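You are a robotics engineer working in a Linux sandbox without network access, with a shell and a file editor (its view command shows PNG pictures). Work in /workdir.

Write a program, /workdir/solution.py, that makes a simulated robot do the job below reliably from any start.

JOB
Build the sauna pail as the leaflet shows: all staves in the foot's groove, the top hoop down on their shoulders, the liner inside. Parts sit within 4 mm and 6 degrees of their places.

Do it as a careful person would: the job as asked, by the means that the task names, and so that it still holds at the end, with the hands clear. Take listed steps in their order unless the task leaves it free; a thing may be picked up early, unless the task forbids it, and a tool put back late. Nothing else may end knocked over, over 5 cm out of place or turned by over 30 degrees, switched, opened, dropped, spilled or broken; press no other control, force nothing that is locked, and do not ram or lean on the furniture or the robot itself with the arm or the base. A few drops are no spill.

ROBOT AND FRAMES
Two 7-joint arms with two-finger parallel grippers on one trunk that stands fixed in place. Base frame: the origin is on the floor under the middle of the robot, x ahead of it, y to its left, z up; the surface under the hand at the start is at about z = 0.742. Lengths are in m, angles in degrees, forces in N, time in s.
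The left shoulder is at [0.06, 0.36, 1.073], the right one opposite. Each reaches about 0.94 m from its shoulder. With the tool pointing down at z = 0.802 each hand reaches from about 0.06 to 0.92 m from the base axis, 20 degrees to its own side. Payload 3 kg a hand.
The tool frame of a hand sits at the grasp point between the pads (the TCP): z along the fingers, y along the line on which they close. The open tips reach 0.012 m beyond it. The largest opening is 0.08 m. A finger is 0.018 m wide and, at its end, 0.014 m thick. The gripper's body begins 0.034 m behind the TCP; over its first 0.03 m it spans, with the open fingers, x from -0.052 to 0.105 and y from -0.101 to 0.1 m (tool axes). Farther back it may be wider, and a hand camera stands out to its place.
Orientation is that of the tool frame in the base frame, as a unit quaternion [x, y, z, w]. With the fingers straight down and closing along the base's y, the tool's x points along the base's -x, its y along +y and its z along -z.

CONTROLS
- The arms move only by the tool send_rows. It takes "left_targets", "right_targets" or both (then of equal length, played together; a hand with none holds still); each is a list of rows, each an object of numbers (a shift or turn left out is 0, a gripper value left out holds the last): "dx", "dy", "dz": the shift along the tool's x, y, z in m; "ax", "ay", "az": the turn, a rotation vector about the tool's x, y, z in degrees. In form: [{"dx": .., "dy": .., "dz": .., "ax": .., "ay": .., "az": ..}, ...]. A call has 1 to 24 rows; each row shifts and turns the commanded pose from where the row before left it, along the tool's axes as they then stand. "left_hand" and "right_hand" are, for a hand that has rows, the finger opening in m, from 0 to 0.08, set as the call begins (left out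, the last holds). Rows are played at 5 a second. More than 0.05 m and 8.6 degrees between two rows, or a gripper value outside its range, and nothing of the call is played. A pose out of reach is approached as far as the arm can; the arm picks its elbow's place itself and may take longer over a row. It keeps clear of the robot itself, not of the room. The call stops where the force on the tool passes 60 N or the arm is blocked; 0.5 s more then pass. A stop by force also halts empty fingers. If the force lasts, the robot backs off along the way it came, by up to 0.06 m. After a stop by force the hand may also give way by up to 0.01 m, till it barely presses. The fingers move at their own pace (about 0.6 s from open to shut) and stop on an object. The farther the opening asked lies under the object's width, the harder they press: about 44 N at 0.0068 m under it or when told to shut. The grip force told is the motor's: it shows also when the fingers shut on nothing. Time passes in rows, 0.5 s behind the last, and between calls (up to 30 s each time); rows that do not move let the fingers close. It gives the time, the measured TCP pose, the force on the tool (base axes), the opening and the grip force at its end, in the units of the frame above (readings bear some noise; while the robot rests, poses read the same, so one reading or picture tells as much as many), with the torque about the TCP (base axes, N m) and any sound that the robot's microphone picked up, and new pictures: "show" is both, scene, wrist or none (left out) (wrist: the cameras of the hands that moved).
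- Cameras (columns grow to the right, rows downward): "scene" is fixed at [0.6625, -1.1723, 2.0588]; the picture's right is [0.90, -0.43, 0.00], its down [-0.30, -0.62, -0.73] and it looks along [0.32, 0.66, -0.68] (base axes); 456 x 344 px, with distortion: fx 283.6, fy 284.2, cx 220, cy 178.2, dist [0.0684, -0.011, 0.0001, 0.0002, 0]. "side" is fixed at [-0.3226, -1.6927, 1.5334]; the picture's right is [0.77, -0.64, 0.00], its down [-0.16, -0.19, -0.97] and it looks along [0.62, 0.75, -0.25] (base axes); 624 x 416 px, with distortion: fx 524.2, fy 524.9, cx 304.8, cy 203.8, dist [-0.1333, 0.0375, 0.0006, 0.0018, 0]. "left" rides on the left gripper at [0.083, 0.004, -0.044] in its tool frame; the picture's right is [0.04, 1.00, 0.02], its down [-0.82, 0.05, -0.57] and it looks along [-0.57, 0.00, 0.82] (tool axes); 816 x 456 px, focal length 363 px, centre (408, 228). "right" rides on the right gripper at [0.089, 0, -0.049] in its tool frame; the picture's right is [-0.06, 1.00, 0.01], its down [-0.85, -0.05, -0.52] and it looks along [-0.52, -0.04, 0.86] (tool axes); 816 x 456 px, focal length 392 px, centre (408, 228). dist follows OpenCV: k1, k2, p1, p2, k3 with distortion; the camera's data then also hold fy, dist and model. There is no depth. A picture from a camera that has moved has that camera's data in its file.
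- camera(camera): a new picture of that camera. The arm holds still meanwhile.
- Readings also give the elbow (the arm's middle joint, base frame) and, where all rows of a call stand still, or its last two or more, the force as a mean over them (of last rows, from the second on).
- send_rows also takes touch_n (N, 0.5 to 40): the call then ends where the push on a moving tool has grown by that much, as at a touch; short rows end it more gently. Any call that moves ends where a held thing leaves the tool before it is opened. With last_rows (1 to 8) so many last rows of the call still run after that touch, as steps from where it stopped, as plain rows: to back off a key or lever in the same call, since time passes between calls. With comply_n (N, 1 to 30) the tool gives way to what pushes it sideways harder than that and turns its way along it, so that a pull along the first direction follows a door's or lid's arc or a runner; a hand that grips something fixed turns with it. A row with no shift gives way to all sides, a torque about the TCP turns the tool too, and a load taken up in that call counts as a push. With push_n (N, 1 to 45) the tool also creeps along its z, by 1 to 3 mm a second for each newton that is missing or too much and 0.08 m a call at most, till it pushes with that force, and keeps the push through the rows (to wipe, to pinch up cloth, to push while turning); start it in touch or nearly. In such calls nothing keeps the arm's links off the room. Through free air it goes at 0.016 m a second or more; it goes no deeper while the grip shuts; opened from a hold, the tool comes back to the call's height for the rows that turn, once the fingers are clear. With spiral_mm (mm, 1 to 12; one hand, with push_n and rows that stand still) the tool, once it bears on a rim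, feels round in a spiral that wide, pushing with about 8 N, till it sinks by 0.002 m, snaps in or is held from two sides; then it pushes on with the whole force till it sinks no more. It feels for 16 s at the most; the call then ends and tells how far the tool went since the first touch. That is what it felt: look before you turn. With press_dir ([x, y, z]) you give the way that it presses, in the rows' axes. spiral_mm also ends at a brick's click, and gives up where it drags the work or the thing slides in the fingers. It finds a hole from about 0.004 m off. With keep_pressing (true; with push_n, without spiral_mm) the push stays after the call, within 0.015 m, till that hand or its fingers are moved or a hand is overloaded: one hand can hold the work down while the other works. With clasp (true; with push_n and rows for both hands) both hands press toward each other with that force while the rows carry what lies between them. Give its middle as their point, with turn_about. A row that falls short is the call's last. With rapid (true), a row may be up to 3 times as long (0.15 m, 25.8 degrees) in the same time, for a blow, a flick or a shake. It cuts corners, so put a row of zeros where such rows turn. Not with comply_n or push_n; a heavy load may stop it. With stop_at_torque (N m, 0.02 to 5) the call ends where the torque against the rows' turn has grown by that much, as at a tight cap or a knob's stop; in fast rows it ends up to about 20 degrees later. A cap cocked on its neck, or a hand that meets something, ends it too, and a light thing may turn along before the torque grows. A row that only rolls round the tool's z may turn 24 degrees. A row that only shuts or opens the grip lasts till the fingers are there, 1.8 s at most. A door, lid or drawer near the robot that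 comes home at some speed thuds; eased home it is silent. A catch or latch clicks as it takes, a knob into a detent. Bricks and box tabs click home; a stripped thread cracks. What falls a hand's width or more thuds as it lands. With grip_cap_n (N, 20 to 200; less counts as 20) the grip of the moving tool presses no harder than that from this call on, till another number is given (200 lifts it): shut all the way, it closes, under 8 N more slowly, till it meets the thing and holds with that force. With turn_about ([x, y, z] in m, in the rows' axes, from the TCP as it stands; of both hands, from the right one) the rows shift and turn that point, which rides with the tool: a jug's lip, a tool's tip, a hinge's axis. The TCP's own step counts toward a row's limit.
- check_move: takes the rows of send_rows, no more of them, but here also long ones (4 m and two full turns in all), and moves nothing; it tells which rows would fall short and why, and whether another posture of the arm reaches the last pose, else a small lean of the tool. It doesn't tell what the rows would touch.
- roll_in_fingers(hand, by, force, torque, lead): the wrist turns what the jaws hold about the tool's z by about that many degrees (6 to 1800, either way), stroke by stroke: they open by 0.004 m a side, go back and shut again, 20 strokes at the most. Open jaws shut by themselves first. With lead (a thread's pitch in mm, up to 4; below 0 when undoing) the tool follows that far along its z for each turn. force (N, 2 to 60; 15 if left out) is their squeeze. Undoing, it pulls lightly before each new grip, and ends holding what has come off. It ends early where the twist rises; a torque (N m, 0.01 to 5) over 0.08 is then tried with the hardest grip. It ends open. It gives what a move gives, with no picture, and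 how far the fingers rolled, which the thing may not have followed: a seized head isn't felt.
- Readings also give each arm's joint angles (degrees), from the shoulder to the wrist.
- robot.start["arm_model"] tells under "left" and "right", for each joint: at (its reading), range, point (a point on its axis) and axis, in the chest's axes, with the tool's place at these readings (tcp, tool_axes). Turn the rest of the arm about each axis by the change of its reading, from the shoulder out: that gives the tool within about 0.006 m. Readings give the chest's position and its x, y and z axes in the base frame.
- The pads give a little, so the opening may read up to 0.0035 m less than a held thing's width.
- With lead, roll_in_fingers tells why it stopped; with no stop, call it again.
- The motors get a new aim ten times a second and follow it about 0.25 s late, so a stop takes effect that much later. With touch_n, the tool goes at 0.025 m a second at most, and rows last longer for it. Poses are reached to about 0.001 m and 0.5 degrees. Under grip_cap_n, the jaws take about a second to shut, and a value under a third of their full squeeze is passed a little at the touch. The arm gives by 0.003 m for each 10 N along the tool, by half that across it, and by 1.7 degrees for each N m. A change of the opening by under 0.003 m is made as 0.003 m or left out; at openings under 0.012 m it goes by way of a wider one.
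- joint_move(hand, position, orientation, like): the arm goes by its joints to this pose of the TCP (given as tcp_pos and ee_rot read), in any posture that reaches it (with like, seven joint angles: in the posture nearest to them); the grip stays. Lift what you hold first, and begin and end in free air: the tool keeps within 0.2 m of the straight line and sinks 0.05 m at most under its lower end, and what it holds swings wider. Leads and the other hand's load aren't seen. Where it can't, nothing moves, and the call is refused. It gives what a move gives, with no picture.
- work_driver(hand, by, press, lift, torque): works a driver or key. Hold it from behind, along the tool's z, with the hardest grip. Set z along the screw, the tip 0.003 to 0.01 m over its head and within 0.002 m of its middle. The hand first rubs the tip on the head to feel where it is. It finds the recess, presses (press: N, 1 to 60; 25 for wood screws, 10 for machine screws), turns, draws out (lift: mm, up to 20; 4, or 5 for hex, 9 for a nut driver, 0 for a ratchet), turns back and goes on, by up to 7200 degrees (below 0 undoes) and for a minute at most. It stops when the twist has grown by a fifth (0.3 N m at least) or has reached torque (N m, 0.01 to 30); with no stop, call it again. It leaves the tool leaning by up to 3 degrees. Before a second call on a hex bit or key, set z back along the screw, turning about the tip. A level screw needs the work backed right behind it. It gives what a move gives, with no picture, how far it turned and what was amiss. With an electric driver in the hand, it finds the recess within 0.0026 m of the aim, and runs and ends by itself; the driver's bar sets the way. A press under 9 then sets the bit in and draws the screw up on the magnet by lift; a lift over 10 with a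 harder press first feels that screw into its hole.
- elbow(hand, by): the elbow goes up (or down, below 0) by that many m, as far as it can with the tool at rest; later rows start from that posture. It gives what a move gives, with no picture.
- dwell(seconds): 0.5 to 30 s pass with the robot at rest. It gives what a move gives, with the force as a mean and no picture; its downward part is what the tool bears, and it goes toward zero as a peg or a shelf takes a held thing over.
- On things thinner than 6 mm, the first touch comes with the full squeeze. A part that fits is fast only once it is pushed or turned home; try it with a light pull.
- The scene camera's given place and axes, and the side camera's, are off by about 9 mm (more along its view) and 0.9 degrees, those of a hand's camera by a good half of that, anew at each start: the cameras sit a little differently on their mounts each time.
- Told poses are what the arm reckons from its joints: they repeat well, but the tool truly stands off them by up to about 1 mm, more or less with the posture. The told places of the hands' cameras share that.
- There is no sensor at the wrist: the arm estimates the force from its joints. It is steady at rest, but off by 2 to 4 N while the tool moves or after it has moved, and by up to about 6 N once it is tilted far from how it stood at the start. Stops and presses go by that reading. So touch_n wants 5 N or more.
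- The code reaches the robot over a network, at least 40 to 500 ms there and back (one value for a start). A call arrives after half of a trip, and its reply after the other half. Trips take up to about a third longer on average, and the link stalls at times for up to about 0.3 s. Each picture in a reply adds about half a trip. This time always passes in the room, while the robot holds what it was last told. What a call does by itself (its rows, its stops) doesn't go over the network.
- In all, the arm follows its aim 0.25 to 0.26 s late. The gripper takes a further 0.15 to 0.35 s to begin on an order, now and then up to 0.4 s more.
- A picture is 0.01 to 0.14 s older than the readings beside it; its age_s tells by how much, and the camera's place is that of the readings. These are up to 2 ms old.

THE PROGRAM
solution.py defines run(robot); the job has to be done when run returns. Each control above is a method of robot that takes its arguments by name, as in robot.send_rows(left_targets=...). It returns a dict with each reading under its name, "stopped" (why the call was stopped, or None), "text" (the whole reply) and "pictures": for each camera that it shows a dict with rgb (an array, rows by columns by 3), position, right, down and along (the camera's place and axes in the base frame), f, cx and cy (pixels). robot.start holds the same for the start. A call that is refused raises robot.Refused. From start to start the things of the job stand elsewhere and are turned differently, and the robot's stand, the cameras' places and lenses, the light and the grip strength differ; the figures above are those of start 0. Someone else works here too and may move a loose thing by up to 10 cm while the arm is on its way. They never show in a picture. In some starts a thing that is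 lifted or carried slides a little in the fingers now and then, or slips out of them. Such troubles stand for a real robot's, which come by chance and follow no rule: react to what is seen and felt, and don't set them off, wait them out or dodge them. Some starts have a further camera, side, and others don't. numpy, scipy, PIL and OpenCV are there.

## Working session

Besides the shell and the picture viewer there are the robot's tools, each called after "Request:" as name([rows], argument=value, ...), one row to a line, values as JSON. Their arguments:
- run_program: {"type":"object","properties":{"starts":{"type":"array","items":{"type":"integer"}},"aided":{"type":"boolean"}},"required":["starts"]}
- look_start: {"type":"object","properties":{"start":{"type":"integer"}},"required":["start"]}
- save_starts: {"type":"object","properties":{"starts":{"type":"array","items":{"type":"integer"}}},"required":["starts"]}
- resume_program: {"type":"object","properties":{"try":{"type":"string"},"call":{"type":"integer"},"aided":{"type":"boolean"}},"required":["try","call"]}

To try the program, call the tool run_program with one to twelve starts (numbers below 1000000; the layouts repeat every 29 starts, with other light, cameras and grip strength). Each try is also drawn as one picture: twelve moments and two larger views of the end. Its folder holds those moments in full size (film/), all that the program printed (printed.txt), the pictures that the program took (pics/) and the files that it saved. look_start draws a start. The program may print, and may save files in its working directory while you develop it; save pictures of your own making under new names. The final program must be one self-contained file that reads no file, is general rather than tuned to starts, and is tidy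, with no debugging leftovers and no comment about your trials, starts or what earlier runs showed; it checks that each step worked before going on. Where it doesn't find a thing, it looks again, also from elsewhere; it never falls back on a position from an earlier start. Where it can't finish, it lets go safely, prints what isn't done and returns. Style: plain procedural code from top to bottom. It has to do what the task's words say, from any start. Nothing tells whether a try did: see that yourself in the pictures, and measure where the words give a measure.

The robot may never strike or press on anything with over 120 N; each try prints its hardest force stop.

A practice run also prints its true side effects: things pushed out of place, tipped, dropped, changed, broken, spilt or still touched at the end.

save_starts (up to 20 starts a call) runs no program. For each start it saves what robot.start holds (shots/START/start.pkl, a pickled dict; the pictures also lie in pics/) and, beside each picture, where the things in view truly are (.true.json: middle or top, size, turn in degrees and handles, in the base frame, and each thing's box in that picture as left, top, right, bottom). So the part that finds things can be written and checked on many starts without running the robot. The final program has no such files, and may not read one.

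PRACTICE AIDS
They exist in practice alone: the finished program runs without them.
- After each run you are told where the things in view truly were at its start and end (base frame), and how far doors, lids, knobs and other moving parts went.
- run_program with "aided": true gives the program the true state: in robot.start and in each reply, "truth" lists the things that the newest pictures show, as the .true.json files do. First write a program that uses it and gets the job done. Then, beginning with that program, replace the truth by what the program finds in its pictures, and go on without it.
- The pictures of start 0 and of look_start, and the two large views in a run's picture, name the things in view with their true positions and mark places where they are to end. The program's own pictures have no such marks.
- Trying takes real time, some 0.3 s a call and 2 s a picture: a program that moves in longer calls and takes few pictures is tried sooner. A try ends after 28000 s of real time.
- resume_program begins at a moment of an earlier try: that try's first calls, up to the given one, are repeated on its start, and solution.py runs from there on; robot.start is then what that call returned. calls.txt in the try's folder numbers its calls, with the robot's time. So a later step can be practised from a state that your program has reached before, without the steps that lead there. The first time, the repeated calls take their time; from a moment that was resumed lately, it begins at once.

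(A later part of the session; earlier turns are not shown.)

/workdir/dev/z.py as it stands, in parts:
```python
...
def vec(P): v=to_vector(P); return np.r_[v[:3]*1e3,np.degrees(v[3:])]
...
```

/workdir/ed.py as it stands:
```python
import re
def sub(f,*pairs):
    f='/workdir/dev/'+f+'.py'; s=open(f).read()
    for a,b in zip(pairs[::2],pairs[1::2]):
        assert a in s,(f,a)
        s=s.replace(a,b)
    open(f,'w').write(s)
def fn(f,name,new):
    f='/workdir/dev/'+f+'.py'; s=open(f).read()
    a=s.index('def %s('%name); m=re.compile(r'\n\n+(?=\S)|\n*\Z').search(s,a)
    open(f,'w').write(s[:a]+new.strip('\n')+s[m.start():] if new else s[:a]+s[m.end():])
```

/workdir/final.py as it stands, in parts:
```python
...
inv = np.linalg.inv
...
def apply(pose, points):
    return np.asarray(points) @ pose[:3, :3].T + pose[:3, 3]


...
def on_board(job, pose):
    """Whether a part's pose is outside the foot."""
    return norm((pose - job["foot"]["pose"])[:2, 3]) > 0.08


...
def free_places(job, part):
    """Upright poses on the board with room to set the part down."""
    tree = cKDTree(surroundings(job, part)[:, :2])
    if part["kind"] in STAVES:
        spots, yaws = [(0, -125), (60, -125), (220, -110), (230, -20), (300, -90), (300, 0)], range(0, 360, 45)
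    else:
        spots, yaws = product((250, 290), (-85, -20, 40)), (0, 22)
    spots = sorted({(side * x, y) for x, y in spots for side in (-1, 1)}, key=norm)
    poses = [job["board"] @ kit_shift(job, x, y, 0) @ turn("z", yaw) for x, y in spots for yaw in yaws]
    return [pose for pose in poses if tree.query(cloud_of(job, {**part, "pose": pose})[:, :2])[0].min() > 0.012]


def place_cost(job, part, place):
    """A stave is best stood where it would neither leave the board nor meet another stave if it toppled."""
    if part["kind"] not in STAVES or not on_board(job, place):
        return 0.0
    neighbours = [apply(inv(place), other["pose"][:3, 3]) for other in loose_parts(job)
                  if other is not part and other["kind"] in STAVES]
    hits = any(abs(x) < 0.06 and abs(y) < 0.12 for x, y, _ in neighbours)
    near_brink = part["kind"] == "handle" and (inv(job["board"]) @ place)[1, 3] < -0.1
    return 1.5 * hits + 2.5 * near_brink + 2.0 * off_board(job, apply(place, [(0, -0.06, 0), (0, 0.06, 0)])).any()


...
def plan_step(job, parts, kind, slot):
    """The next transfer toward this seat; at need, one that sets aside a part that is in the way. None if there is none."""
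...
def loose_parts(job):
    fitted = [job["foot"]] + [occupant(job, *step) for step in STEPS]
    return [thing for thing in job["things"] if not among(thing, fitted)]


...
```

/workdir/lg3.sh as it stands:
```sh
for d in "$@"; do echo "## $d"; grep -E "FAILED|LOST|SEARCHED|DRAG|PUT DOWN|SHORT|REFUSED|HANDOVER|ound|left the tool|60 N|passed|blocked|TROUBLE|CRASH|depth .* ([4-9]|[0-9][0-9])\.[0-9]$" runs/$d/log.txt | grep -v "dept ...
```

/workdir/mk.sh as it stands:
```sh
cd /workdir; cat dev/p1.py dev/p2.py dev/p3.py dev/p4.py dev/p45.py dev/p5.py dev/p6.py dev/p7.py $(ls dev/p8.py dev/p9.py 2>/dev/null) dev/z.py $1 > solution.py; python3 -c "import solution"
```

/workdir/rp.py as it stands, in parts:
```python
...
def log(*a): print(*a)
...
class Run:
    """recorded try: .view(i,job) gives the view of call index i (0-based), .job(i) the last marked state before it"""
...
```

Request:
run_program(starts=[87,88,89,91,93,94,96,100,101,103,104,105], aided=true)

```text
start 87: the program ran to its end; ended at 765 s after 423 calls; force stops 0; side effects: none; picture: runs/032_start87/film.png
truly, at the start (base frame, m): long handle stave middle [0.756, -0.128, 0.839], turned 93.0 degrees; pail stave middle [0.826, -0.418, 0.806], turned -104.0 degrees; pail stave middle [0.761, -0.417, 0.806], turned -113.0 degrees; pail stave middle [0.725, -0.397, 0.806], turned 79.0 degrees; pail stave middle [0.903, -0.147, 0.806], turned -101.0 degrees; pail stave middle [0.716, -0.111, 0.806], turned 79.0 degrees; pail stave middle [0.662, -0.385, 0.806], turned -101.0 degrees; pail stave middle [0.821, -0.123, 0.806], turned 82.0 degrees; copper top hoop middle [0.813, 0.069, 0.762], turned 86.0 degrees; black pail liner middle [0.651, -0.575, 0.804],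 turned -40.0 degrees; pail foot middle [0.801, -0.27, 0.768], turned -101.0 degrees; pail work board middle [0.783, -0.266, 0.756], turned -101.0 degrees
truly, at the end (base frame, m): long handle stave middle [0.865, -0.283, 0.843], turned 79.0 degrees; pail stave middle [0.746, -0.306, 0.81], turned -56.0 degrees; pail stave middle [0.857, -0.233, 0.81], turned 124.0 degrees; pail stave middle [0.737, -0.257, 0.81], turned -101.0 degrees; pail stave middle [0.765, -0.215, 0.81], turned -146.0 degrees; pail stave middle [0.838, -0.326, 0.81], turned 34.0 degrees; pail stave middle [0.788, -0.335, 0.81], turned -11.0 degrees; pail stave middle [0.815, -0.205, 0.81], turned 169.0 degrees; copper top hoop middle [0.801, -0.27, 0.849], turned 79.0 degrees; black pail liner middle [0.801, -0.271, 0.831], turned 140.0 degrees; folded blue t-shirt middle [0.589, -0.946, 0.773], turned -100.0 degrees; folded yellow t-shirt middle [0.6, -0.944, 0.752], turned -102.0 degrees
The pail is built.

start 88: the program ran to its end; ended at 924 s after 473 calls; force stops 0; side effects: none; picture: runs/032_start88/film.png
truly, at the start (base frame, m): long handle stave middle [0.803, -0.124, 0.843], turned -81.0 degrees; pail stave middle [0.867, -0.113, 0.809], turned -81.0 degrees; pail stave middle [0.608, 0.152, 0.809], turned -79.0 degrees; pail stave middle [0.738, -0.134, 0.809], turned 99.0 degrees; pail stave middle [0.674, -0.144, 0.809], turned 99.0 degrees; pail stave middle [0.822, 0.17, 0.809], turned 99.0 degrees; pail stave middle [0.693, 0.149, 0.809], turned 99.0 degrees; pail stave middle [0.758, 0.16, 0.809], turned -81.0 degrees; copper top hoop middle [0.644, 0.32, 0.764], turned 29.0 degrees; black pail liner middle [0.824, -0.309, 0.808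], turned -98.0 degrees; pail foot middle [0.767, 0.016, 0.77], turned -81.0 degrees; pail work board middle [0.748, 0.013, 0.758], turned -81.0 degrees
truly, at the end (base frame, m): long handle stave middle [0.835, 0.027, 0.847], turned 99.0 degrees; pail stave middle [0.713, 0.056, 0.813], turned -126.0 degrees; pail stave middle [0.728, -0.039, 0.813], turned -36.0 degrees; pail stave middle [0.823, -0.024, 0.813], turned 54.0 degrees; pail stave middle [0.779, -0.051, 0.813], turned 9.0 degrees; pail stave middle [0.757, 0.083, 0.813], turned -171.0 degrees; pail stave middle [0.807, 0.072, 0.813], turned 144.0 degrees; pail stave middle [0.7, 0.006, 0.813], turned -81.0 degrees; copper top hoop middle [0.769, 0.017, 0.853], turned 9.0 degrees; black pail liner middle [0.767, 0.016, 0.835], turned -97.0 degrees
The pail is built.

start 89: the program ran to its end; ended at 972 s after 473 calls; force stops 0; side effects: none; picture: runs/032_start89/film.png
truly, at the start (base frame, m): long handle stave middle [0.754, 0.074, 0.832], turned 75.0 degrees; pail stave middle [0.809, -0.237, 0.798], turned -105.0 degrees; pail stave middle [0.718, -0.216, 0.798], turned -106.0 degrees; pail stave middle [0.685, -0.192, 0.798], turned 75.0 degrees; pail stave middle [0.881, 0.041, 0.798], turned 75.0 degrees; pail stave middle [0.674, 0.101, 0.798], turned 69.0 degrees; pail stave middle [0.6, -0.177, 0.798], turned -96.0 degrees; pail stave middle [0.797, 0.058, 0.798], turned -97.0 degrees; copper top hoop middle [0.847, 0.287, 0.752], turned -123.0 degrees; black pail liner middle [0.589, -0.33, 0.796], turned -88.0 degrees; pail foot middle [0.769, -0.078, 0.758], turned -105.0 degrees; pail work board middle [0.75, -0.073, 0.746], turned -105.0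 degrees
truly, at the end (base frame, m): long handle stave middle [0.834, -0.095, 0.836], turned 76.0 degrees; pail stave middle [0.712, -0.113, 0.802], turned -60.0 degrees; pail stave middle [0.787, -0.012, 0.802], turned 166.0 degrees; pail stave middle [0.829, -0.044, 0.802], turned 121.0 degrees; pail stave middle [0.736, -0.02, 0.802], turned -149.0 degrees; pail stave middle [0.804, -0.138, 0.802], turned 30.0 degrees; pail stave middle [0.753, -0.145, 0.802], turned -15.0 degrees; pail stave middle [0.704, -0.062, 0.802], turned -104.0 degrees; copper top hoop middle [0.771, -0.078, 0.843], turned -105.0 degrees; black pail liner middle [0.77, -0.078, 0.824], turned -1.0 degrees; folded blue t-shirt middle [0.515, -0.74, 0.763], turned -103.0 degrees; folded yellow t-shirt middle [0.526, -0.739, 0.741], turned -106.0 degrees; red t-shirt middle [0.763, -0.615, 0.763], its own corners (two of the hem, then the upper outer ends) [[0.685, -0.599, 0.733], [0.757, -0.609, 0.733], [0.786, -0.722, 0.732], [0.729, -0.526, 0.732]], the middle of its top edge [0.838, -0.657, 0.736], 21% lying open
The pail is built.

start 91: the program ran to its end; ended at 877 s after 474 calls; force stops 0; side effects: none; picture: runs/032_start91/film.png
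truly, at the start (base frame, m): long handle stave middle [0.745, -0.025, 0.839], turned -101.0 degrees; pail stave middle [0.782, -0.306, 0.808], turned -99.0 degrees; pail stave middle [0.722, -0.297, 0.808], turned -99.0 degrees; pail stave middle [0.661, -0.287, 0.808], turned 81.0 degrees; pail stave middle [0.579, -0.26, 0.808], turned 81.0 degrees; pail stave middle [0.646, 0.003, 0.808], turned 81.0 degrees; pail stave middle [0.703, -0.023, 0.808], turned 81.0 degrees; pail stave middle [0.824, -0.041, 0.808], turned -99.0 degrees; copper top hoop middle [0.8, 0.149, 0.765], turned -171.0 degrees; black pail liner middle [0.719, -0.418, 0.806], turned -149.0 degrees; pail foot middle [0.731, -0.163, 0.771], turned -99.0 degrees; pail work board middle [0.712, -0.16, 0.76], turned -99.0 degrees; pail leaflet middle [0.948, -0.283, 0.879], turned -98.0 degrees
truly, at the end (base frame, m): long handle stave middle [0.794, -0.172, 0.843], turned 81.0 degrees; pail stave middle [0.783, -0.125, 0.812], turned 126.0 degrees; pail stave middle [0.67, -0.152, 0.812], turned -99.0 degrees; pail stave middle [0.742, -0.099, 0.812], turned 171.0 degrees; pail stave middle [0.722, -0.224, 0.812], turned -9.0 degrees; pail stave middle [0.769, -0.213, 0.812], turned 36.0 degrees; pail stave middle [0.68, -0.2, 0.812], turned -54.0 degrees; pail stave middle [0.695, -0.11, 0.812], turned -144.0 degrees; copper top hoop middle [0.733, -0.162, 0.85], turned -99.0 degrees; black pail liner middle [0.731, -0.161, 0.832], turned 25.0 degrees; folded blue t-shirt middle [0.544, -0.847, 0.777], turned -98.0 degrees; folded yellow t-shirt middle [0.554, -0.844, 0.756], turned -100.0 degrees; red t-shirt middle [0.778, -0.697, 0.778], its own corners (two of the hem, then the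 upper outer ends) [[0.699, -0.689, 0.747], [0.772, -0.692, 0.747], [0.811, -0.802, 0.747], [0.736, -0.613, 0.747]], the middle of its top edge [0.857, -0.732, 0.751], 21% lying open
The pail is built.

start 93: the program ran to its end; ended at 842 s after 445 calls; force stops 0; side effects: none; picture: runs/032_start93/film.png
truly, at the start (base frame, m): long handle stave middle [0.707, 0.122, 0.849], turned -73.0 degrees; pail stave middle [0.821, -0.152, 0.815], turned -95.0 degrees; pail stave middle [0.78, -0.163, 0.815], turned -81.0 degrees; pail stave middle [0.716, -0.174, 0.815], turned 100.0 degrees; pail stave middle [0.635, -0.209, 0.815], turned 114.0 degrees; pail stave middle [0.607, 0.099, 0.815], turned 99.0 degrees; pail stave middle [0.671, 0.109, 0.815], turned 99.0 degrees; pail stave middle [0.8, 0.129, 0.815], turned -81.0 degrees; copper top hoop middle [0.594, 0.253, 0.77], turned 175.0 degrees; black pail liner middle [0.878, -0.338, 0.813], turned 116.0 degrees; pail foot middle [0.745, -0.024, 0.776], turned -81.0 degrees; pail work board middle [0.725, -0.027, 0.764], turned -81.0 degrees
truly, at the end (base frame, m): long handle stave middle [0.811, -0.014, 0.853], turned 99.0 degrees; pail stave middle [0.785, 0.031, 0.819], turned 144.0 degrees; pail stave middle [0.735, 0.043, 0.819], turned -171.0 degrees; pail stave middle [0.706, -0.078, 0.819], turned -36.0 degrees; pail stave middle [0.679, -0.035, 0.819], turned -81.0 degrees; pail stave middle [0.756, -0.091, 0.819], turned 8.0 degrees; pail stave middle [0.8, -0.065, 0.819], turned 54.0 degrees; pail stave middle [0.691, 0.016, 0.819], turned -126.0 degrees; copper top hoop middle [0.744, -0.025, 0.859], turned 144.0 degrees; black pail liner middle [0.745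, -0.024, 0.841], turned -153.0 degrees
The pail is built.

start 94: the program ran to its end; ended at 1006 s after 449 calls; force stops 0; side effects: none; picture: runs/032_start94/film.png
truly, at the start (base frame, m): long handle stave middle [0.584, 0.184, 0.838], turned -78.0 degrees; pail stave middle [0.664, 0.186, 0.806], turned 103.0 degrees; pail stave middle [0.784, -0.061, 0.806], turned -77.0 degrees; pail stave middle [0.725, -0.075, 0.806], turned 103.0 degrees; pail stave middle [0.671, -0.111, 0.806], turned 103.0 degrees; pail stave middle [0.818, -0.059, 0.806], turned 95.0 degrees; pail stave middle [0.783, 0.214, 0.806], turned 103.0 degrees; pail stave middle [0.724, 0.2, 0.806], turned -77.0 degrees; copper top hoop middle [0.629, 0.396, 0.764], turned -156.0 degrees; black pail liner middle [0.807, -0.264, 0.805], turned -95.0 degrees; pail work board middle [0.724, 0.063, 0.758], turned -77.0 degrees; pail foot middle [0.742, 0.067, 0.769], turned -77.0 degrees
truly, at the end (base frame, m): long handle stave middle [0.804, 0.081, 0.842], turned 103.0 degrees; pail stave middle [0.776, 0.121, 0.81], turned 148.0 degrees; pail stave middle [0.728, 0.129, 0.81], turned -167.0 degrees; pail stave middle [0.757, 0.006, 0.81], turned 13.0 degrees; pail stave middle [0.797, 0.034, 0.81], turned 58.0 degrees; pail stave middle [0.689, 0.101, 0.81], turned -122.0 degrees; pail stave middle [0.681, 0.053, 0.81], turned -77.0 degrees; pail stave middle [0.71, 0.014, 0.81], turned -32.0 degrees; copper top hoop middle [0.742, 0.066, 0.848], turned -77.0 degrees; black pail liner middle [0.742, 0.068, 0.83], turned 57.0 degrees
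The pail is built.

start 96: the program ran to its end; ended at 922 s after 523 calls; force stops 0; side effects: none; picture: runs/032_start96/film.png
truly, at the start (base frame, m): long handle stave middle [0.751, -0.094, 0.836], turned -79.0 degrees; pail stave middle [0.855, -0.068, 0.803], turned 84.0 degrees; pail stave middle [0.816, -0.081, 0.803], turned -79.0 degrees; pail stave middle [0.805, 0.21, 0.803], turned 105.0 degrees; pail stave middle [0.689, -0.113, 0.803], turned -79.0 degrees; pail stave middle [0.632, 0.177, 0.803], turned -79.0 degrees; pail stave middle [0.696, 0.189, 0.803], turned 101.0 degrees; pail stave middle [0.761, 0.202, 0.803], turned -79.0 degrees; copper top hoop middle [0.74, 0.419, 0.757], turned 12.0 degrees; black pail liner middle [0.739, -0.253, 0.801], turned -178.0 degrees; pail foot middle [0.776, 0.058, 0.763], turned -79.0 degrees; pail work board middle [0.756, 0.054, 0.751], turned -79.0 degrees
truly, at the end (base frame, m): long handle stave middle [0.844, 0.072, 0.84], turned 102.0 degrees; pail stave middle [0.72, 0.097, 0.807], turned -124.0 degrees; pail stave middle [0.764, 0.125, 0.807], turned -169.0 degrees; pail stave middle [0.815, 0.115, 0.807], turned 146.0 degrees; pail stave middle [0.79, -0.009, 0.807], turned 11.0 degrees; pail stave middle [0.738, 0.002, 0.807], turned -34.0 degrees; pail stave middle [0.834, 0.021, 0.807], turned 56.0 degrees; pail stave middle [0.71, 0.045, 0.807], turned -79.0 degrees; copper top hoop middle [0.777, 0.06, 0.847], turned 11.0 degrees; black pail liner middle [0.776, 0.058, 0.829], turned 0.0 degrees
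The pail is built.

start 100: the program ran to its end; ended at 764 s after 402 calls; force stops 0; side effects: none; picture: runs/032_start100/film.png
truly, at the start (base frame, m): long handle stave middle [0.716, -0.004, 0.84], turned 87.0 degrees; pail stave middle [0.84, -0.01, 0.808], turned 87.0 degrees; pail stave middle [0.765, -0.278, 0.808], turned -93.0 degrees; pail stave middle [0.68, -0.264, 0.808], turned 78.0 degrees; pail stave middle [0.618, -0.271, 0.808], turned 106.0 degrees; pail stave middle [0.655, -0.001, 0.808], turned 87.0 degrees; pail stave middle [0.827, -0.281, 0.808], turned 87.0 degrees; pail stave middle [0.778, -0.007, 0.808], turned -93.0 degrees; copper top hoop middle [0.855, 0.19, 0.762], turned -68.0 degrees; black pail liner middle [0.738, -0.444, 0.806], turned -73.0 degrees; pail foot middle [0.759, -0.142, 0.771], turned -93.0 degrees; pail work board middle [0.741, -0.141, 0.76], turned -93.0 degrees
truly, at the end (base frame, m): long handle stave middle [0.824, -0.145, 0.844], turned 87.0 degrees; pail stave middle [0.718, -0.094, 0.812], turned -138.0 degrees; pail stave middle [0.697, -0.139, 0.812], turned -93.0 degrees; pail stave middle [0.758, -0.206, 0.812], turned -3.0 degrees; pail stave middle [0.714, -0.185, 0.812], turned -48.0 degrees; pail stave middle [0.804, -0.19, 0.812], turned 42.0 degrees; pail stave middle [0.764, -0.078, 0.812], turned 177.0 degrees; pail stave middle [0.808, -0.099, 0.812], turned 132.0 degrees; copper top hoop middle [0.762, -0.141, 0.85], turned -49.0 degrees; black pail liner middle [0.76, -0.142, 0.833], turned 102.0 degrees; folded blue t-shirt middle [0.647, -0.842, 0.777], turned -92.0 degrees; folded yellow t-shirt middle [0.657, -0.839, 0.756], turned -94.0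 degrees
The pail is built.

start 101: the program ran to its end; ended at 874 s after 439 calls; force stops 0; side effects: none; picture: runs/032_start101/film.png
truly, at the start (base frame, m): long handle stave middle [0.74, -0.366, 0.843], turned 77.0 degrees; pail stave middle [0.651, -0.361, 0.81], turned 90.0 degrees; pail stave middle [0.783, -0.083, 0.81], turned -94.0 degrees; pail stave middle [0.614, -0.336, 0.81], turned 77.0 degrees; pail stave middle [0.533, -0.307, 0.81], turned 74.0 degrees; pail stave middle [0.617, -0.044, 0.81], turned 77.0 degrees; pail stave middle [0.68, -0.059, 0.81], turned 77.0 degrees; pail stave middle [0.743, -0.074, 0.81], turned -103.0 degrees; copper top hoop middle [0.786, 0.064, 0.764], turned -76.0 degrees; black pail liner middle [0.658, -0.526, 0.808], turned 46.0 degrees; pail foot middle [0.698, -0.21, 0.77], turned -103.0 degrees; pail work board middle [0.679, -0.205, 0.759], turned -103.0 degrees
truly, at the end (base frame, m): long handle stave middle [0.764, -0.226, 0.847], turned 76.0 degrees; pail stave middle [0.634, -0.194, 0.814], turned -104.0 degrees; pail stave middle [0.663, -0.152, 0.813], turned -148.0 degrees; pail stave middle [0.714, -0.144, 0.813], turned 167.0 degrees; pail stave middle [0.641, -0.246, 0.814], turned -58.0 degrees; pail stave middle [0.683, -0.275, 0.813], turned -13.0 degrees; pail stave middle [0.734, -0.267, 0.813], turned 32.0 degrees; pail stave middle [0.756, -0.175, 0.813], turned 121.0 degrees; copper top hoop middle [0.699, -0.21, 0.854], turned -103.0 degrees; black pail liner middle [0.7, -0.21, 0.835], turned 133.0 degrees; folded blue t-shirt middle [0.457, -0.877, 0.775], turned -102.0 degrees; folded yellow t-shirt middle [0.468, -0.875, 0.754], turned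 -105.0 degrees; red t-shirt middle [0.702, -0.746, 0.776], its own corners (two of the hem, then the upper outer ends) [[0.624, -0.732, 0.745], [0.696, -0.74, 0.745], [0.727, -0.853, 0.745], [0.667, -0.659, 0.745]], the middle of its top edge [0.778, -0.787, 0.749], 21% lying open
The pail is built.

start 103: the program ran to its end; ended at 868 s after 455 calls; force stops 0; side effects: none; picture: runs/032_start103/film.png
truly, at the start (base frame, m): long handle stave middle [0.704, 0.149, 0.84], turned -81.0 degrees; pail stave middle [0.873, -0.112, 0.807], turned -81.0 degrees; pail stave middle [0.81, -0.122, 0.807], turned -81.0 degrees; pail stave middle [0.719, -0.13, 0.807], turned 111.0 degrees; pail stave middle [0.682, -0.141, 0.807], turned 99.0 degrees; pail stave middle [0.64, 0.139, 0.807], turned -83.0 degrees; pail stave middle [0.832, 0.168, 0.807], turned 99.0 degrees; pail stave middle [0.742, 0.172, 0.807], turned -68.0 degrees; copper top hoop middle [0.602, 0.293, 0.762], turned -104.0 degrees; black pail liner middle [0.924, -0.201, 0.805], turned -100.0 degrees; pail foot middle [0.776, 0.017, 0.768], turned -81.0 degrees; pail work board middle [0.757, 0.014, 0.756], turned -81.0 degrees
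truly, at the end (base frame, m): long handle stave middle [0.842, 0.026, 0.844], turned 99.0 degrees; pail stave middle [0.722, 0.056, 0.811], turned -126.0 degrees; pail stave middle [0.765, 0.083, 0.811], turned -171.0 degrees; pail stave middle [0.83, -0.024, 0.811], turned 54.0 degrees; pail stave middle [0.786, -0.05, 0.811], turned 8.0 degrees; pail stave middle [0.736, -0.037, 0.811], turned -36.0 degrees; pail stave middle [0.816, 0.071, 0.811], turned 143.0 degrees; pail stave middle [0.71, 0.006, 0.811], turned -81.0 degrees; copper top hoop middle [0.776, 0.016, 0.85], turned -36.0 degrees; black pail liner middle [0.776, 0.017, 0.832], turned -7.0 degrees
The pail is built.

start 104: the program ran to its end; ended at 1918 s after 736 calls; force stops 0; side effects: pl stave5 on the floor; picture: runs/032_start104/film.png
truly, at the start (base frame, m): long handle stave middle [0.697, -0.255, 0.832], turned -81.0 degrees; pail stave middle [0.845, 0.058, 0.798], turned -81.0 degrees; pail stave middle [0.826, -0.234, 0.798], turned 100.0 degrees; pail stave middle [0.737, -0.24, 0.798], turned 86.0 degrees; pail stave middle [0.652, 0.027, 0.798], turned 99.0 degrees; pail stave middle [0.89, -0.224, 0.798], turned 99.0 degrees; pail stave middle [0.716, 0.038, 0.798], turned 99.0 degrees; pail stave middle [0.779, 0.057, 0.798], turned -81.0 degrees; copper top hoop middle [0.758, 0.27, 0.753], turned -158.0 degrees; black pail liner middle [0.88, -0.364, 0.796], turned -20.0 degrees
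truly, at the end (base frame, m): long handle stave middle [0.857, -0.085, 0.836], turned 99.0 degrees; pail stave middle [0.779, -0.028, 0.802], turned -171.0 degrees; pail stave middle [0.723, -0.105, 0.802], turned -81.0 degrees; pail stave middle [0.846, -0.136, 0.802], turned 54.0 degrees; pail stave middle [0.751, -0.151, 0.802], turned -36.0 degrees; pail stave middle [0.692, 0.091, -0.003], turned 126.0 degrees; pail stave middle [0.802, -0.163, 0.802], turned 9.0 degrees; pail stave middle [0.83, -0.04, 0.802], turned 144.0 degrees; copper top hoop middle [0.758, 0.27, 0.753], turned -158.0 degrees; black pail liner middle [0.88, -0.364, 0.796], turned -20.0 degrees
Not fitted: stave in slot 5, hoop, liner

start 105: the program ran to its end; ended at 803 s after 407 calls; force stops 0; side effects: none; picture: runs/032_start105/film.png
truly, at the start (base frame, m): long handle stave middle [0.767, -0.062, 0.829], turned 81.0 degrees; pail stave middle [0.809, -0.337, 0.796], turned 94.0 degrees; pail stave middle [0.698, -0.334, 0.796], turned -84.0 degrees; pail stave middle [0.659, -0.331, 0.796], turned 83.0 degrees; pail stave middle [0.574, -0.314, 0.796], turned 93.0 degrees; pail stave middle [0.619, -0.041, 0.796], turned 78.0 degrees; pail stave middle [0.81, -0.051, 0.796], turned 74.0 degrees; pail stave middle [0.704, -0.051, 0.796], turned 81.0 degrees; copper top hoop middle [0.832, 0.126, 0.751], turned 92.0 degrees; black pail liner middle [0.58, -0.484, 0.794], turned 79.0 degrees; pail foot middle [0.733, -0.2, 0.757], turned -99.0 degrees; pail work board middle [0.713, -0.196, 0.745], turned -99.0 degrees
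truly, at the end (base frame, m): long handle stave middle [0.799, -0.211, 0.833], turned 81.0 degrees; pail stave middle [0.787, -0.16, 0.8], turned 126.0 degrees; pail stave middle [0.666, -0.189, 0.8], turned -99.0 degrees; pail stave middle [0.744, -0.133, 0.8], turned 171.0 degrees; pail stave middle [0.678, -0.238, 0.8], turned -54.0 degrees; pail stave middle [0.772, -0.255, 0.8], turned 36.0 degrees; pail stave middle [0.693, -0.145, 0.8], turned -144.0 degrees; pail stave middle [0.722, -0.266, 0.8], turned -9.0 degrees; copper top hoop middle [0.732, -0.2, 0.839], turned 81.0 degrees; black pail liner middle [0.733, -0.201, 0.821], turned -96.0 degrees; folded blue t-shirt middle [0.543, -0.883, 0.761], turned -98.0 degrees; folded yellow t-shirt middle [0.554, -0.881, 0.74], turned -100.0 degrees; red t-shirt middle [0.778, -0.734, 0.762], its own corners (two of the hem, then the upper outer ends) [[0.699, -0.726, 0.732], [0.771, -0.729, 0.732], [0.811, -0.839, 0.731], [0.736, -0.649, 0.731]], the middle of its top edge [0.857, -0.769, 0.735], 21% lying open
The pail is built.
```

```bash
cd /workdir; N=14 sh lg3.sh $(ls runs | grep ^032)
```

```text
## 032_start100
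## 032_start101
[289] depth (0, 0) 17.2
## 032_start103
[141] depth (0, 0) 9.4
## 032_start104
[255] stop r 455.1 stopped in row 8 LEFT TOOL [-0.5, -0.3, -0.9] 0.0 
[255] FAILED False
[259] LOST stave [-67.49 -109.62 142.61
[271] SEARCHED 100 []
[284] SEARCHED 100 []
[297] SEARCHED 100 []
[310] SEARCHED 100 []
[323] SEARCHED 100 []
[404] SEARCHED 100 []
[417] SEARCHED 100 []
[430] SEARCHED 100 []
[443] SEARCHED 000 [([-404 -15 2 -92 2 2.])]
[443] DRAG PUSH left [-43.25 25.1 0.03] 21.2 [0.74 0.25 0.76 9.07 0. -0. ]
[447] LOST stave [-403.75 -15.31 1.93
## 032_start105
## 032_start87
[319] depth (0, 0) 17.0
## 032_start88
[331] LOST hoop [-320.31 -73.96 0.39
[331] FAILED True
[345] SEARCHED 000 []
## 032_start89
[354] depth (0, 0) 17.3
## 032_start91
## 032_start93
[48] stop l 100.5 stopped in row 3 LEFT TOOL [0.6, -0.4, 0.2] 0.014 
[48] FAILED True
[48] PUT DOWN [-150.56 -14.28 -0.1 0.03 -0.01 8.23]
## 032_start94
## 032_start96
```

```bash
cd /workdir && awk -F'[][]' '$2>=243 && $2<=272' runs/032_start104/log.txt | grep -v "cand\|views" | cut -c1-190; python3 - <<'E'
from rp import *
r=Run('032_start104')
job=r.job(250)
for i in range(248,262):
    a,b,c=r.rec[i]
    if a=='camera':
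        print(i,a,b,[(np.round(apply(inv(job['board']),t['centre'])*1e3),t['tilt']) for t in c.get('truth',[]) if 'pail stave' in t['name'] and t['tilt']>3])
    else:
        h='left' if 'left_targets' in b else 'right'
        print(i,a,{x:(len(y) if 'targets' in x else y) for x,y in b.items()},c['time_s'],np.round(apply(inv(job['board']),c[h+'_tcp_pos'])*1e3),c[h+'_gripper_width'],c[h+'_grip_force'],[l for l in c['text'].split('\n') if 'ound' in l])
print(vec(job['board']))
E
grep -n -B8 -A3 "LOST hoop" runs/032_start88/log.txt | grep -v "cand\|views" | cut -c1-170
```

```text
[245] rest 0.82 [  0.83 106.5 ] [ 0.77 98.  ]
[245]    TRUE rest err [-0.65 -0.87  1.23] yaw -0.0 tilt 0.0 0
[245] misfit [1.6 0.4 0.4 6.9]
[245] ===== stave 6 right w 10 cost 0.6  [ -61. -126.   97.] [ 0.65 -0.06  0.83 15.97 -2.16  7.69] [  0.79  -0.03   0.83 189.11   1.24  -7.88]
[248] check st 0.70/14/0.0 st 0.84/100/0.1 ho 0.87/166/0.0 li 0.54/36/0.2
[251] check st 0.81/94/0.1 ho 0.66/12/0.0
[251] target [  0.85 194.5 ]
[251]    TRUE before grasp err [-0.53 -0.81  1.24] yaw 0.3 tilt 0.0 0
[255]   stop r 455.1 stopped in row 8 (right hand): the held thing left the tool; the commanded pose is now the measured one [-0.5, -0.3, -0.9] 0.0 
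[255] FAILED False
[259] rest 0.28 [ 0.27 55.  ] [ 0.26 99.  ]
[259]    TRUE rest err [ -3.74  83.24 135.02] yaw -16.1 tilt 3.2 0
[259] LOST stave [ -67.49 -109.62  142.61    2.62    2.9   118.82]
[259] misfit [109.  138.4 139.1 151.2]
[259] ===== search
[271] check st 0.87/360/0.1 ho 0.85/610/0.1 li 0.76/224/0.3
[271] rest 0.31 [ 0.28 48.5 ] [ 0.45 40.5 ] [ 0.28 60.5 ] [ 0.17 44.5 ]
[271]    TRUE rest err [-46.64  73.39 174.78] yaw 21.8 tilt 8.8 0
[271] SEARCHED [ -67.49 -109.62] {'stave': 1, 'hoop': 0, 'liner': 0} []
[271] SLOW 83
248 send_rows {'right_targets': 5} 446.7 [ -60. -133.  128.] 0.0261 0.0 []
249 dwell {'seconds': 0.5} 447.7 [ -60. -133.  129.] 0.0261 0.2 []
250 camera {'camera': 'right'} []
251 send_rows {'right_targets': 10, 'touch_n': 8} 450.7 [ -61. -133.   83.] 0.0261 0.1 []
252 send_rows {'right_targets': 1, 'grip_cap_n': 200, 'right_hand': 0.0} 451.9 [ -61. -133.   83.] 0.0093 29.0 []
253 send_rows {'right_targets': 3} 453.1 [ -60. -134.  113.] 0.0093 29.4 []
254 send_rows {'right_targets': 24} 455.1 [ -62. -115.  227.] 0.0 22.0 []
255 send_rows {'right_targets': 1, 'right_hand': 0.020019176768148017} 456.3 [ -62. -115.  227.] 0.02 0.1 []
256 dwell {'seconds': 0.5} 457.3 [ -62. -115.  227.] 0.02 0.0 []
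257 camera {'camera': 'right'} [(array([-200.,  -67., -748.]), 90)]
258 camera {'camera': 'left'} [(array([-200.,  -67., -748.]), 90)]
259 send_rows {'right_targets': 13, 'right_hand': 0.08} 462.1 [-126. -133.  264.] 0.08 0.0 []
260 dwell {'seconds': 0.5} 463.2 [-126. -133.  264.] 0.08 0.1 []
261 camera {'camera': 'right'} [(array([-200.,  -67., -748.]), 90)]
[789.84 -95.25 744.64  -0.04  -0.   -80.93]
227-[325]    TRUE inspect err [ 1.08 -0.95  0.45] yaw 0.3 tilt 0.3 0
228-[325] inspect ('stave', 5) [  0.88 272.  ] [ 0.3 -0.1  0.1  0.4]
229-[325]    TRUE inspect err [-0.35 -0.58  0.23] yaw 0.2 tilt 0.4 0
230-[325] ===== hoop None left w 2 cost 0.0  [-320.  -74.   20.] [  0.71   0.36   0.77 -60.64   0.14   0.11] [0.76 0.09 0.86 9.14 0.01 0.04]
232-[328] check ho 0.85/194/0.0
234-[331] check ho 0.26/123/0.2
235:[331] LOST hoop [-320.31  -73.96    0.39   -0.02    0.15   20.21]
236-[331] FAILED True
237-[333] misfit [328.7 -89.1 -88.9  69.8]
238-[333] ===== search
```

View /workdir/runs/032_start104/film.png

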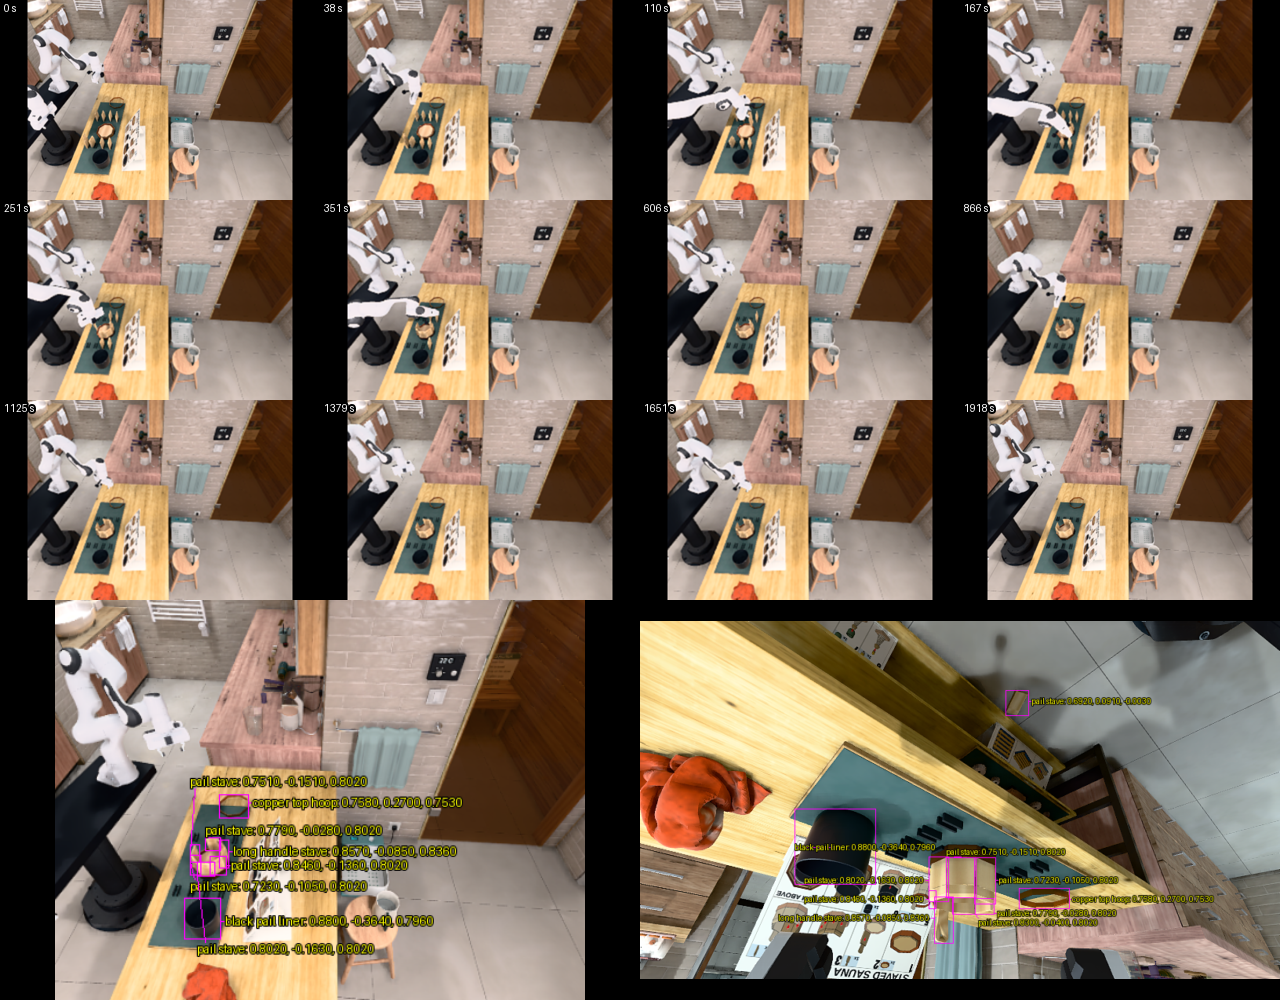

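```bash
cd /workdir && grep -n "BOARD_MIDDLE\|def off_board" -A1 dev/p2.py dev/p3.py dev/p4.py | cut -c1-170 | head -20; grep -n -i "rail" dev/p2.py dev/p3.py dev/p4.py | cut -c1-200; for d in runs/030_* runs/032_*; do echo -n "$d: "; grep -A40 "=====.* stop " $d/log.txt | grep "===== [sh]" | sed -E 's/ +/ /g; s/\[ /[/g' | awk '{ if (p) printf "-> %s %s %s %s %s | ", $5,$9,$10,$11,$12; p=0; if ($10=="stop") {printf "%s %s %s %s ",$1,$4,$5,$9; p=1} }'; echo; done
```

```text
dev/p2.py:100:BOARD_MIDDLE, BOARD_HALF, BOARD_THICKNESS = np.array([0.0, -19.0]), np.array([366.0, 135.0]), 11.5
dev/p2.py-101-HOOP_RADIUS, HOOP_TOP = 71.4, 17.2
--
dev/p2.py:117:def off_board(job, points, margin=0.0):
dev/p2.py-118-    """Which points are not over the board, nor within so many mm of it."""
--
dev/p2.py:120:    return (abs(local - BOARD_MIDDLE) > BOARD_HALF + margin).any(-1)
dev/p2.py-121-
dev/p2.py:77:    rails = [block(x, y + side, 21.5, 3, 0, 16) for x in (-140, 140) for y in (-115, -51, 13, 77) for side in (-8.5, 8.5)]
dev/p2.py:92:        "rails": make_shape([], rails + nest),
runs/030_start61: 
runs/030_start62: [231] 5 right 8.2 -> right 0.0 [-58. -120. 90.] | 
runs/030_start64: 
runs/030_start66: [312] 5 right 8.4 -> right 0.7 [-58. -121. -90.] | 
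runs/030_start67: [38] 0 right 8.6 -> left 3.7 [1. -130. -90.] | [194] 0 right 15.6 ->      | 
runs/030_start68: 
runs/030_start69: [174] 7 left 9.4 -> left 3.1 [-62. -131. 90.] | [260] 5 left 8.4 -> right 0.0 [62. -129. 90.] | 
runs/030_start70: [204] 6 right 7.9 -> right 0.2 [-59. -122. 90.] | 
runs/030_start72: 
runs/030_start73: 
runs/030_start74: [251] 5 right 3.8 -> right 8.7 stop [141. 77. | [279] 5 right 8.7 -> left 0.0 [-60. -126. 90.] | 
runs/030_start76: 
runs/032_start100: [229] 5 right 9.4 -> right 0.0 [-58. -121. 90.] | 
runs/032_start101: 
runs/032_start103: [238] 5 right 3.8 -> right 8.6 stop [142. 77. | [269] 5 right 8.6 -> left 0.0 [-61. -127. 90.] | 
runs/032_start104: [217] 6 right 8.4 -> right 0.6 [-61. -126. 97.] | [323] 6 left 8.7 -> right 0.2 [-61. -128. -90.] | 
runs/032_start105: 
runs/032_start87: [232] 5 right 9.9 -> right 0.0 [-58. -126. 90.] | 
runs/032_start88: [38] 0 right 11.2 -> right 4.9 [236. -21. -135.] | [256] 5 right 8.3 -> left 0.0 [-62. -129. 91.] | 
runs/032_start89: [175] 7 right 11.8 -> left 4.9 [61. -130. -90.] | [260] 5 left 11.7 -> right 0.0 [-62. -129. 90.] | 
runs/032_start91: [232] 5 right 8.2 -> right 0.0 [-58. -120. 90.] | 
runs/032_start93: 
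runs/032_start94: [204] 6 right 7.5 -> left 0.0 [-58. -120. 90.] | [261] 5 right 7.8 -> left 0.0 [-57. -121. 90.] | 
runs/032_start96: [38] 0 left 10.7 -> left 3.7 [-240. -22. 0.] | [230] 6 right 7.6 -> left 0.0 [-63. -129. 91.] | [287] 5 right 8.9 -> left 0.0 [-63. -131. -90.] | 
```

```bash
cd /workdir && python3 - <<'E'
from ed import *
sub('p6','''        spots, yaws = [(0, -125), (60, -125), (220, -110), (230, -20), (300, -90), (300, 0)], range(0, 360, 45)
''','''        spots = [(140, -19), (140, 45), (190, -50), (190, 20), (230, -20), (300, 0), (0, -125), (60, -125), (220, -110), (300, -90)]
        yaws = range(0, 360, 45)
''','''    """A stave is best stood where it would neither leave the board nor meet another stave if it toppled."""''',
'''    """A stave is best stood well back from the bench's edge, and where it would not topple off the board or onto another."""''',
'''    near_brink = part["kind"] == "handle" and (inv(job["board"]) @ place)[1, 3] < -0.1
    return 1.5 * hits + 2.5 * near_brink + 2.0''','''    forward = max(0, -0.05 - (inv(job["board"]) @ place)[1, 3])
    return 1.5 * hits + 70 * forward + 2.0''')
E
cat > t55.py <<'E'
from rp import *
import re,time
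runs=sorted(glob.glob('runs/030_*')+glob.glob('runs/032_*'))[int(sys.argv[1])::2]
for d in runs:
    L=[l for l in open(d+'/log.txt') if '=====' in l and ' stop ' in l]
    if not L: continue
    r=Run(d[5:])
    for l in L:
        w=l.split(); n=int(w[0][1:-1]); kind,slot=w[2],eval(w[3])
        job=r.job(n); job['reply']=r.rec[n][2] if r.rec[n][0]!='camera' else r.start
        parts=[p for p in loose_parts(job) if p['kind']==kind]
        t=time.time(); p=plan_step(job,parts,kind,slot)
        print(d[5:],n,kind,slot,'was',w[4],w[8],'now',p['grip']['hand'],round(p['grip']['width']*1e3),p['grip']['name'][4],round(p['cost'],1),vec(inv(job['board'])@p['goal'])[[0,1,5]].round() if on_board(job,p['goal']) else 'DIRECT',round(place_cost(job,p['part'],p['goal']),1),round(time.time()-t),'s',flush=True)
E
python3 t55.py 0 > /tmp/a0 & python3 t55.py 1 > /tmp/a1; wait; cat /tmp/a0 /tmp/a1 | sort
```

```text
030_start62 231 stave 5 was right 8.2 now right 55 -20 8.2 [-135.  -18.   -0.] 0.0 3 s
030_start66 312 stave 5 was right 8.4 now right 55 -15 8.4 [-135.  -18.   -0.] 0.0 3 s
030_start67 194 handle 0 was right 15.6 now right 6 -35 16.4 [-196.  -52.  -90.] 1.6 1 s
030_start67 38 handle 0 was right 8.6 now left 6 -25 10.7 [-238.  -21.   -0.] 0.0 1 s
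030_start69 174 stave 7 was left 9.4 now left 8 -8 9.5 [-238.  -21.  -45.] 0.0 4 s
030_start69 260 stave 5 was left 8.4 now left 10 -20 8.4 [-145.  -20.   -0.] 0.0 3 s
030_start70 204 stave 6 was right 7.9 now right 55 -15 7.9 [136. -18.  -0.] 0.0 3 s
030_start74 251 stave 5 was right 3.8 now right 4 -20 3.8 [293. -20.   0.] 0.0 6 s
030_start74 279 stave 5 was right 8.7 now right 58 -25 9.0 [-142.  -19.    0.] 0.0 2 s
032_start100 229 stave 5 was right 9.4 now right 55 25 9.4 [184.  19.  90.] 0.0 2 s
032_start103 238 stave 5 was right 3.8 now right 4 20 3.8 [294. -20.  -0.] 0.0 6 s
032_start103 269 stave 5 was right 8.6 now right 58 -25 8.9 [-142.  -19.   -0.] 0.0 2 s
032_start104 217 stave 6 was right 8.4 now right 58 -20 8.5 [-194.  -51.  -90.] 0.1 3 s
032_start104 323 stave 6 was left 8.7 now left 58 -20 8.8 [-194.  -51.  -90.] 0.1 2 s
032_start87 232 stave 5 was right 9.9 now right 57 -25 9.9 [190.  20.  90.] 0.0 2 s
032_start88 256 stave 5 was right 8.3 now right 59 20 8.6 [195. -51.  90.] 0.1 2 s
032_start88 38 handle 0 was right 11.2 now right 6 -8 11.2 [ 237.  -21. -135.] 0.0 1 s
032_start89 175 stave 7 was right 11.8 now left 59 20 12.6 [-237.  -21. -135.] 0.0 6 s
032_start89 260 stave 5 was left 11.7 now left 59 30 11.9 [-195.  -51.   90.] 0.1 3 s
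032_start91 232 stave 5 was right 8.2 now right 55 -20 8.2 [-134.  -18.    0.] 0.0 3 s
032_start94 204 stave 6 was right 7.5 now right 55 -8 8.5 [221. -19. -45.] 0.0 5 s
032_start94 261 stave 5 was right 7.8 now right 55 15 7.9 [183. -48.  90.] 0.0 3 s
032_start96 230 stave 6 was right 7.6 now right 59 25 10.4 [-145.  -20.    0.] 0.0 4 s
032_start96 287 stave 5 was right 8.9 now right 59 25 10.1 [197. -52. -90.] 0.1 3 s
032_start96 38 handle 0 was left 10.7 now left 6 -25 10.7 [-239.  -21.    0.] 0.0 1 s
```

```bash
cd /workdir && python3 - <<'E'
from ed import *
sub('p6','''        spots = [(140, -19), (140, 45), (190, -50), (190, 20), (230, -20), (300, 0), (0, -125), (60, -125), (220, -110), (300, -90)]
        yaws = range(0, 360, 45)
''','''        spots = [(140, -19), (140, 45), (190, -50), (190, 20), (230, -20), (300, 0)]
        spots, yaws = spots + [(0, -125), (60, -125), (220, -110), (300, -90)], range(0, 360, 45)
''')
E
python3 fin.py final.py && sh mk.sh
```

```text
undefined set()
1895 lines; longest 129 ; over 130: 0
```

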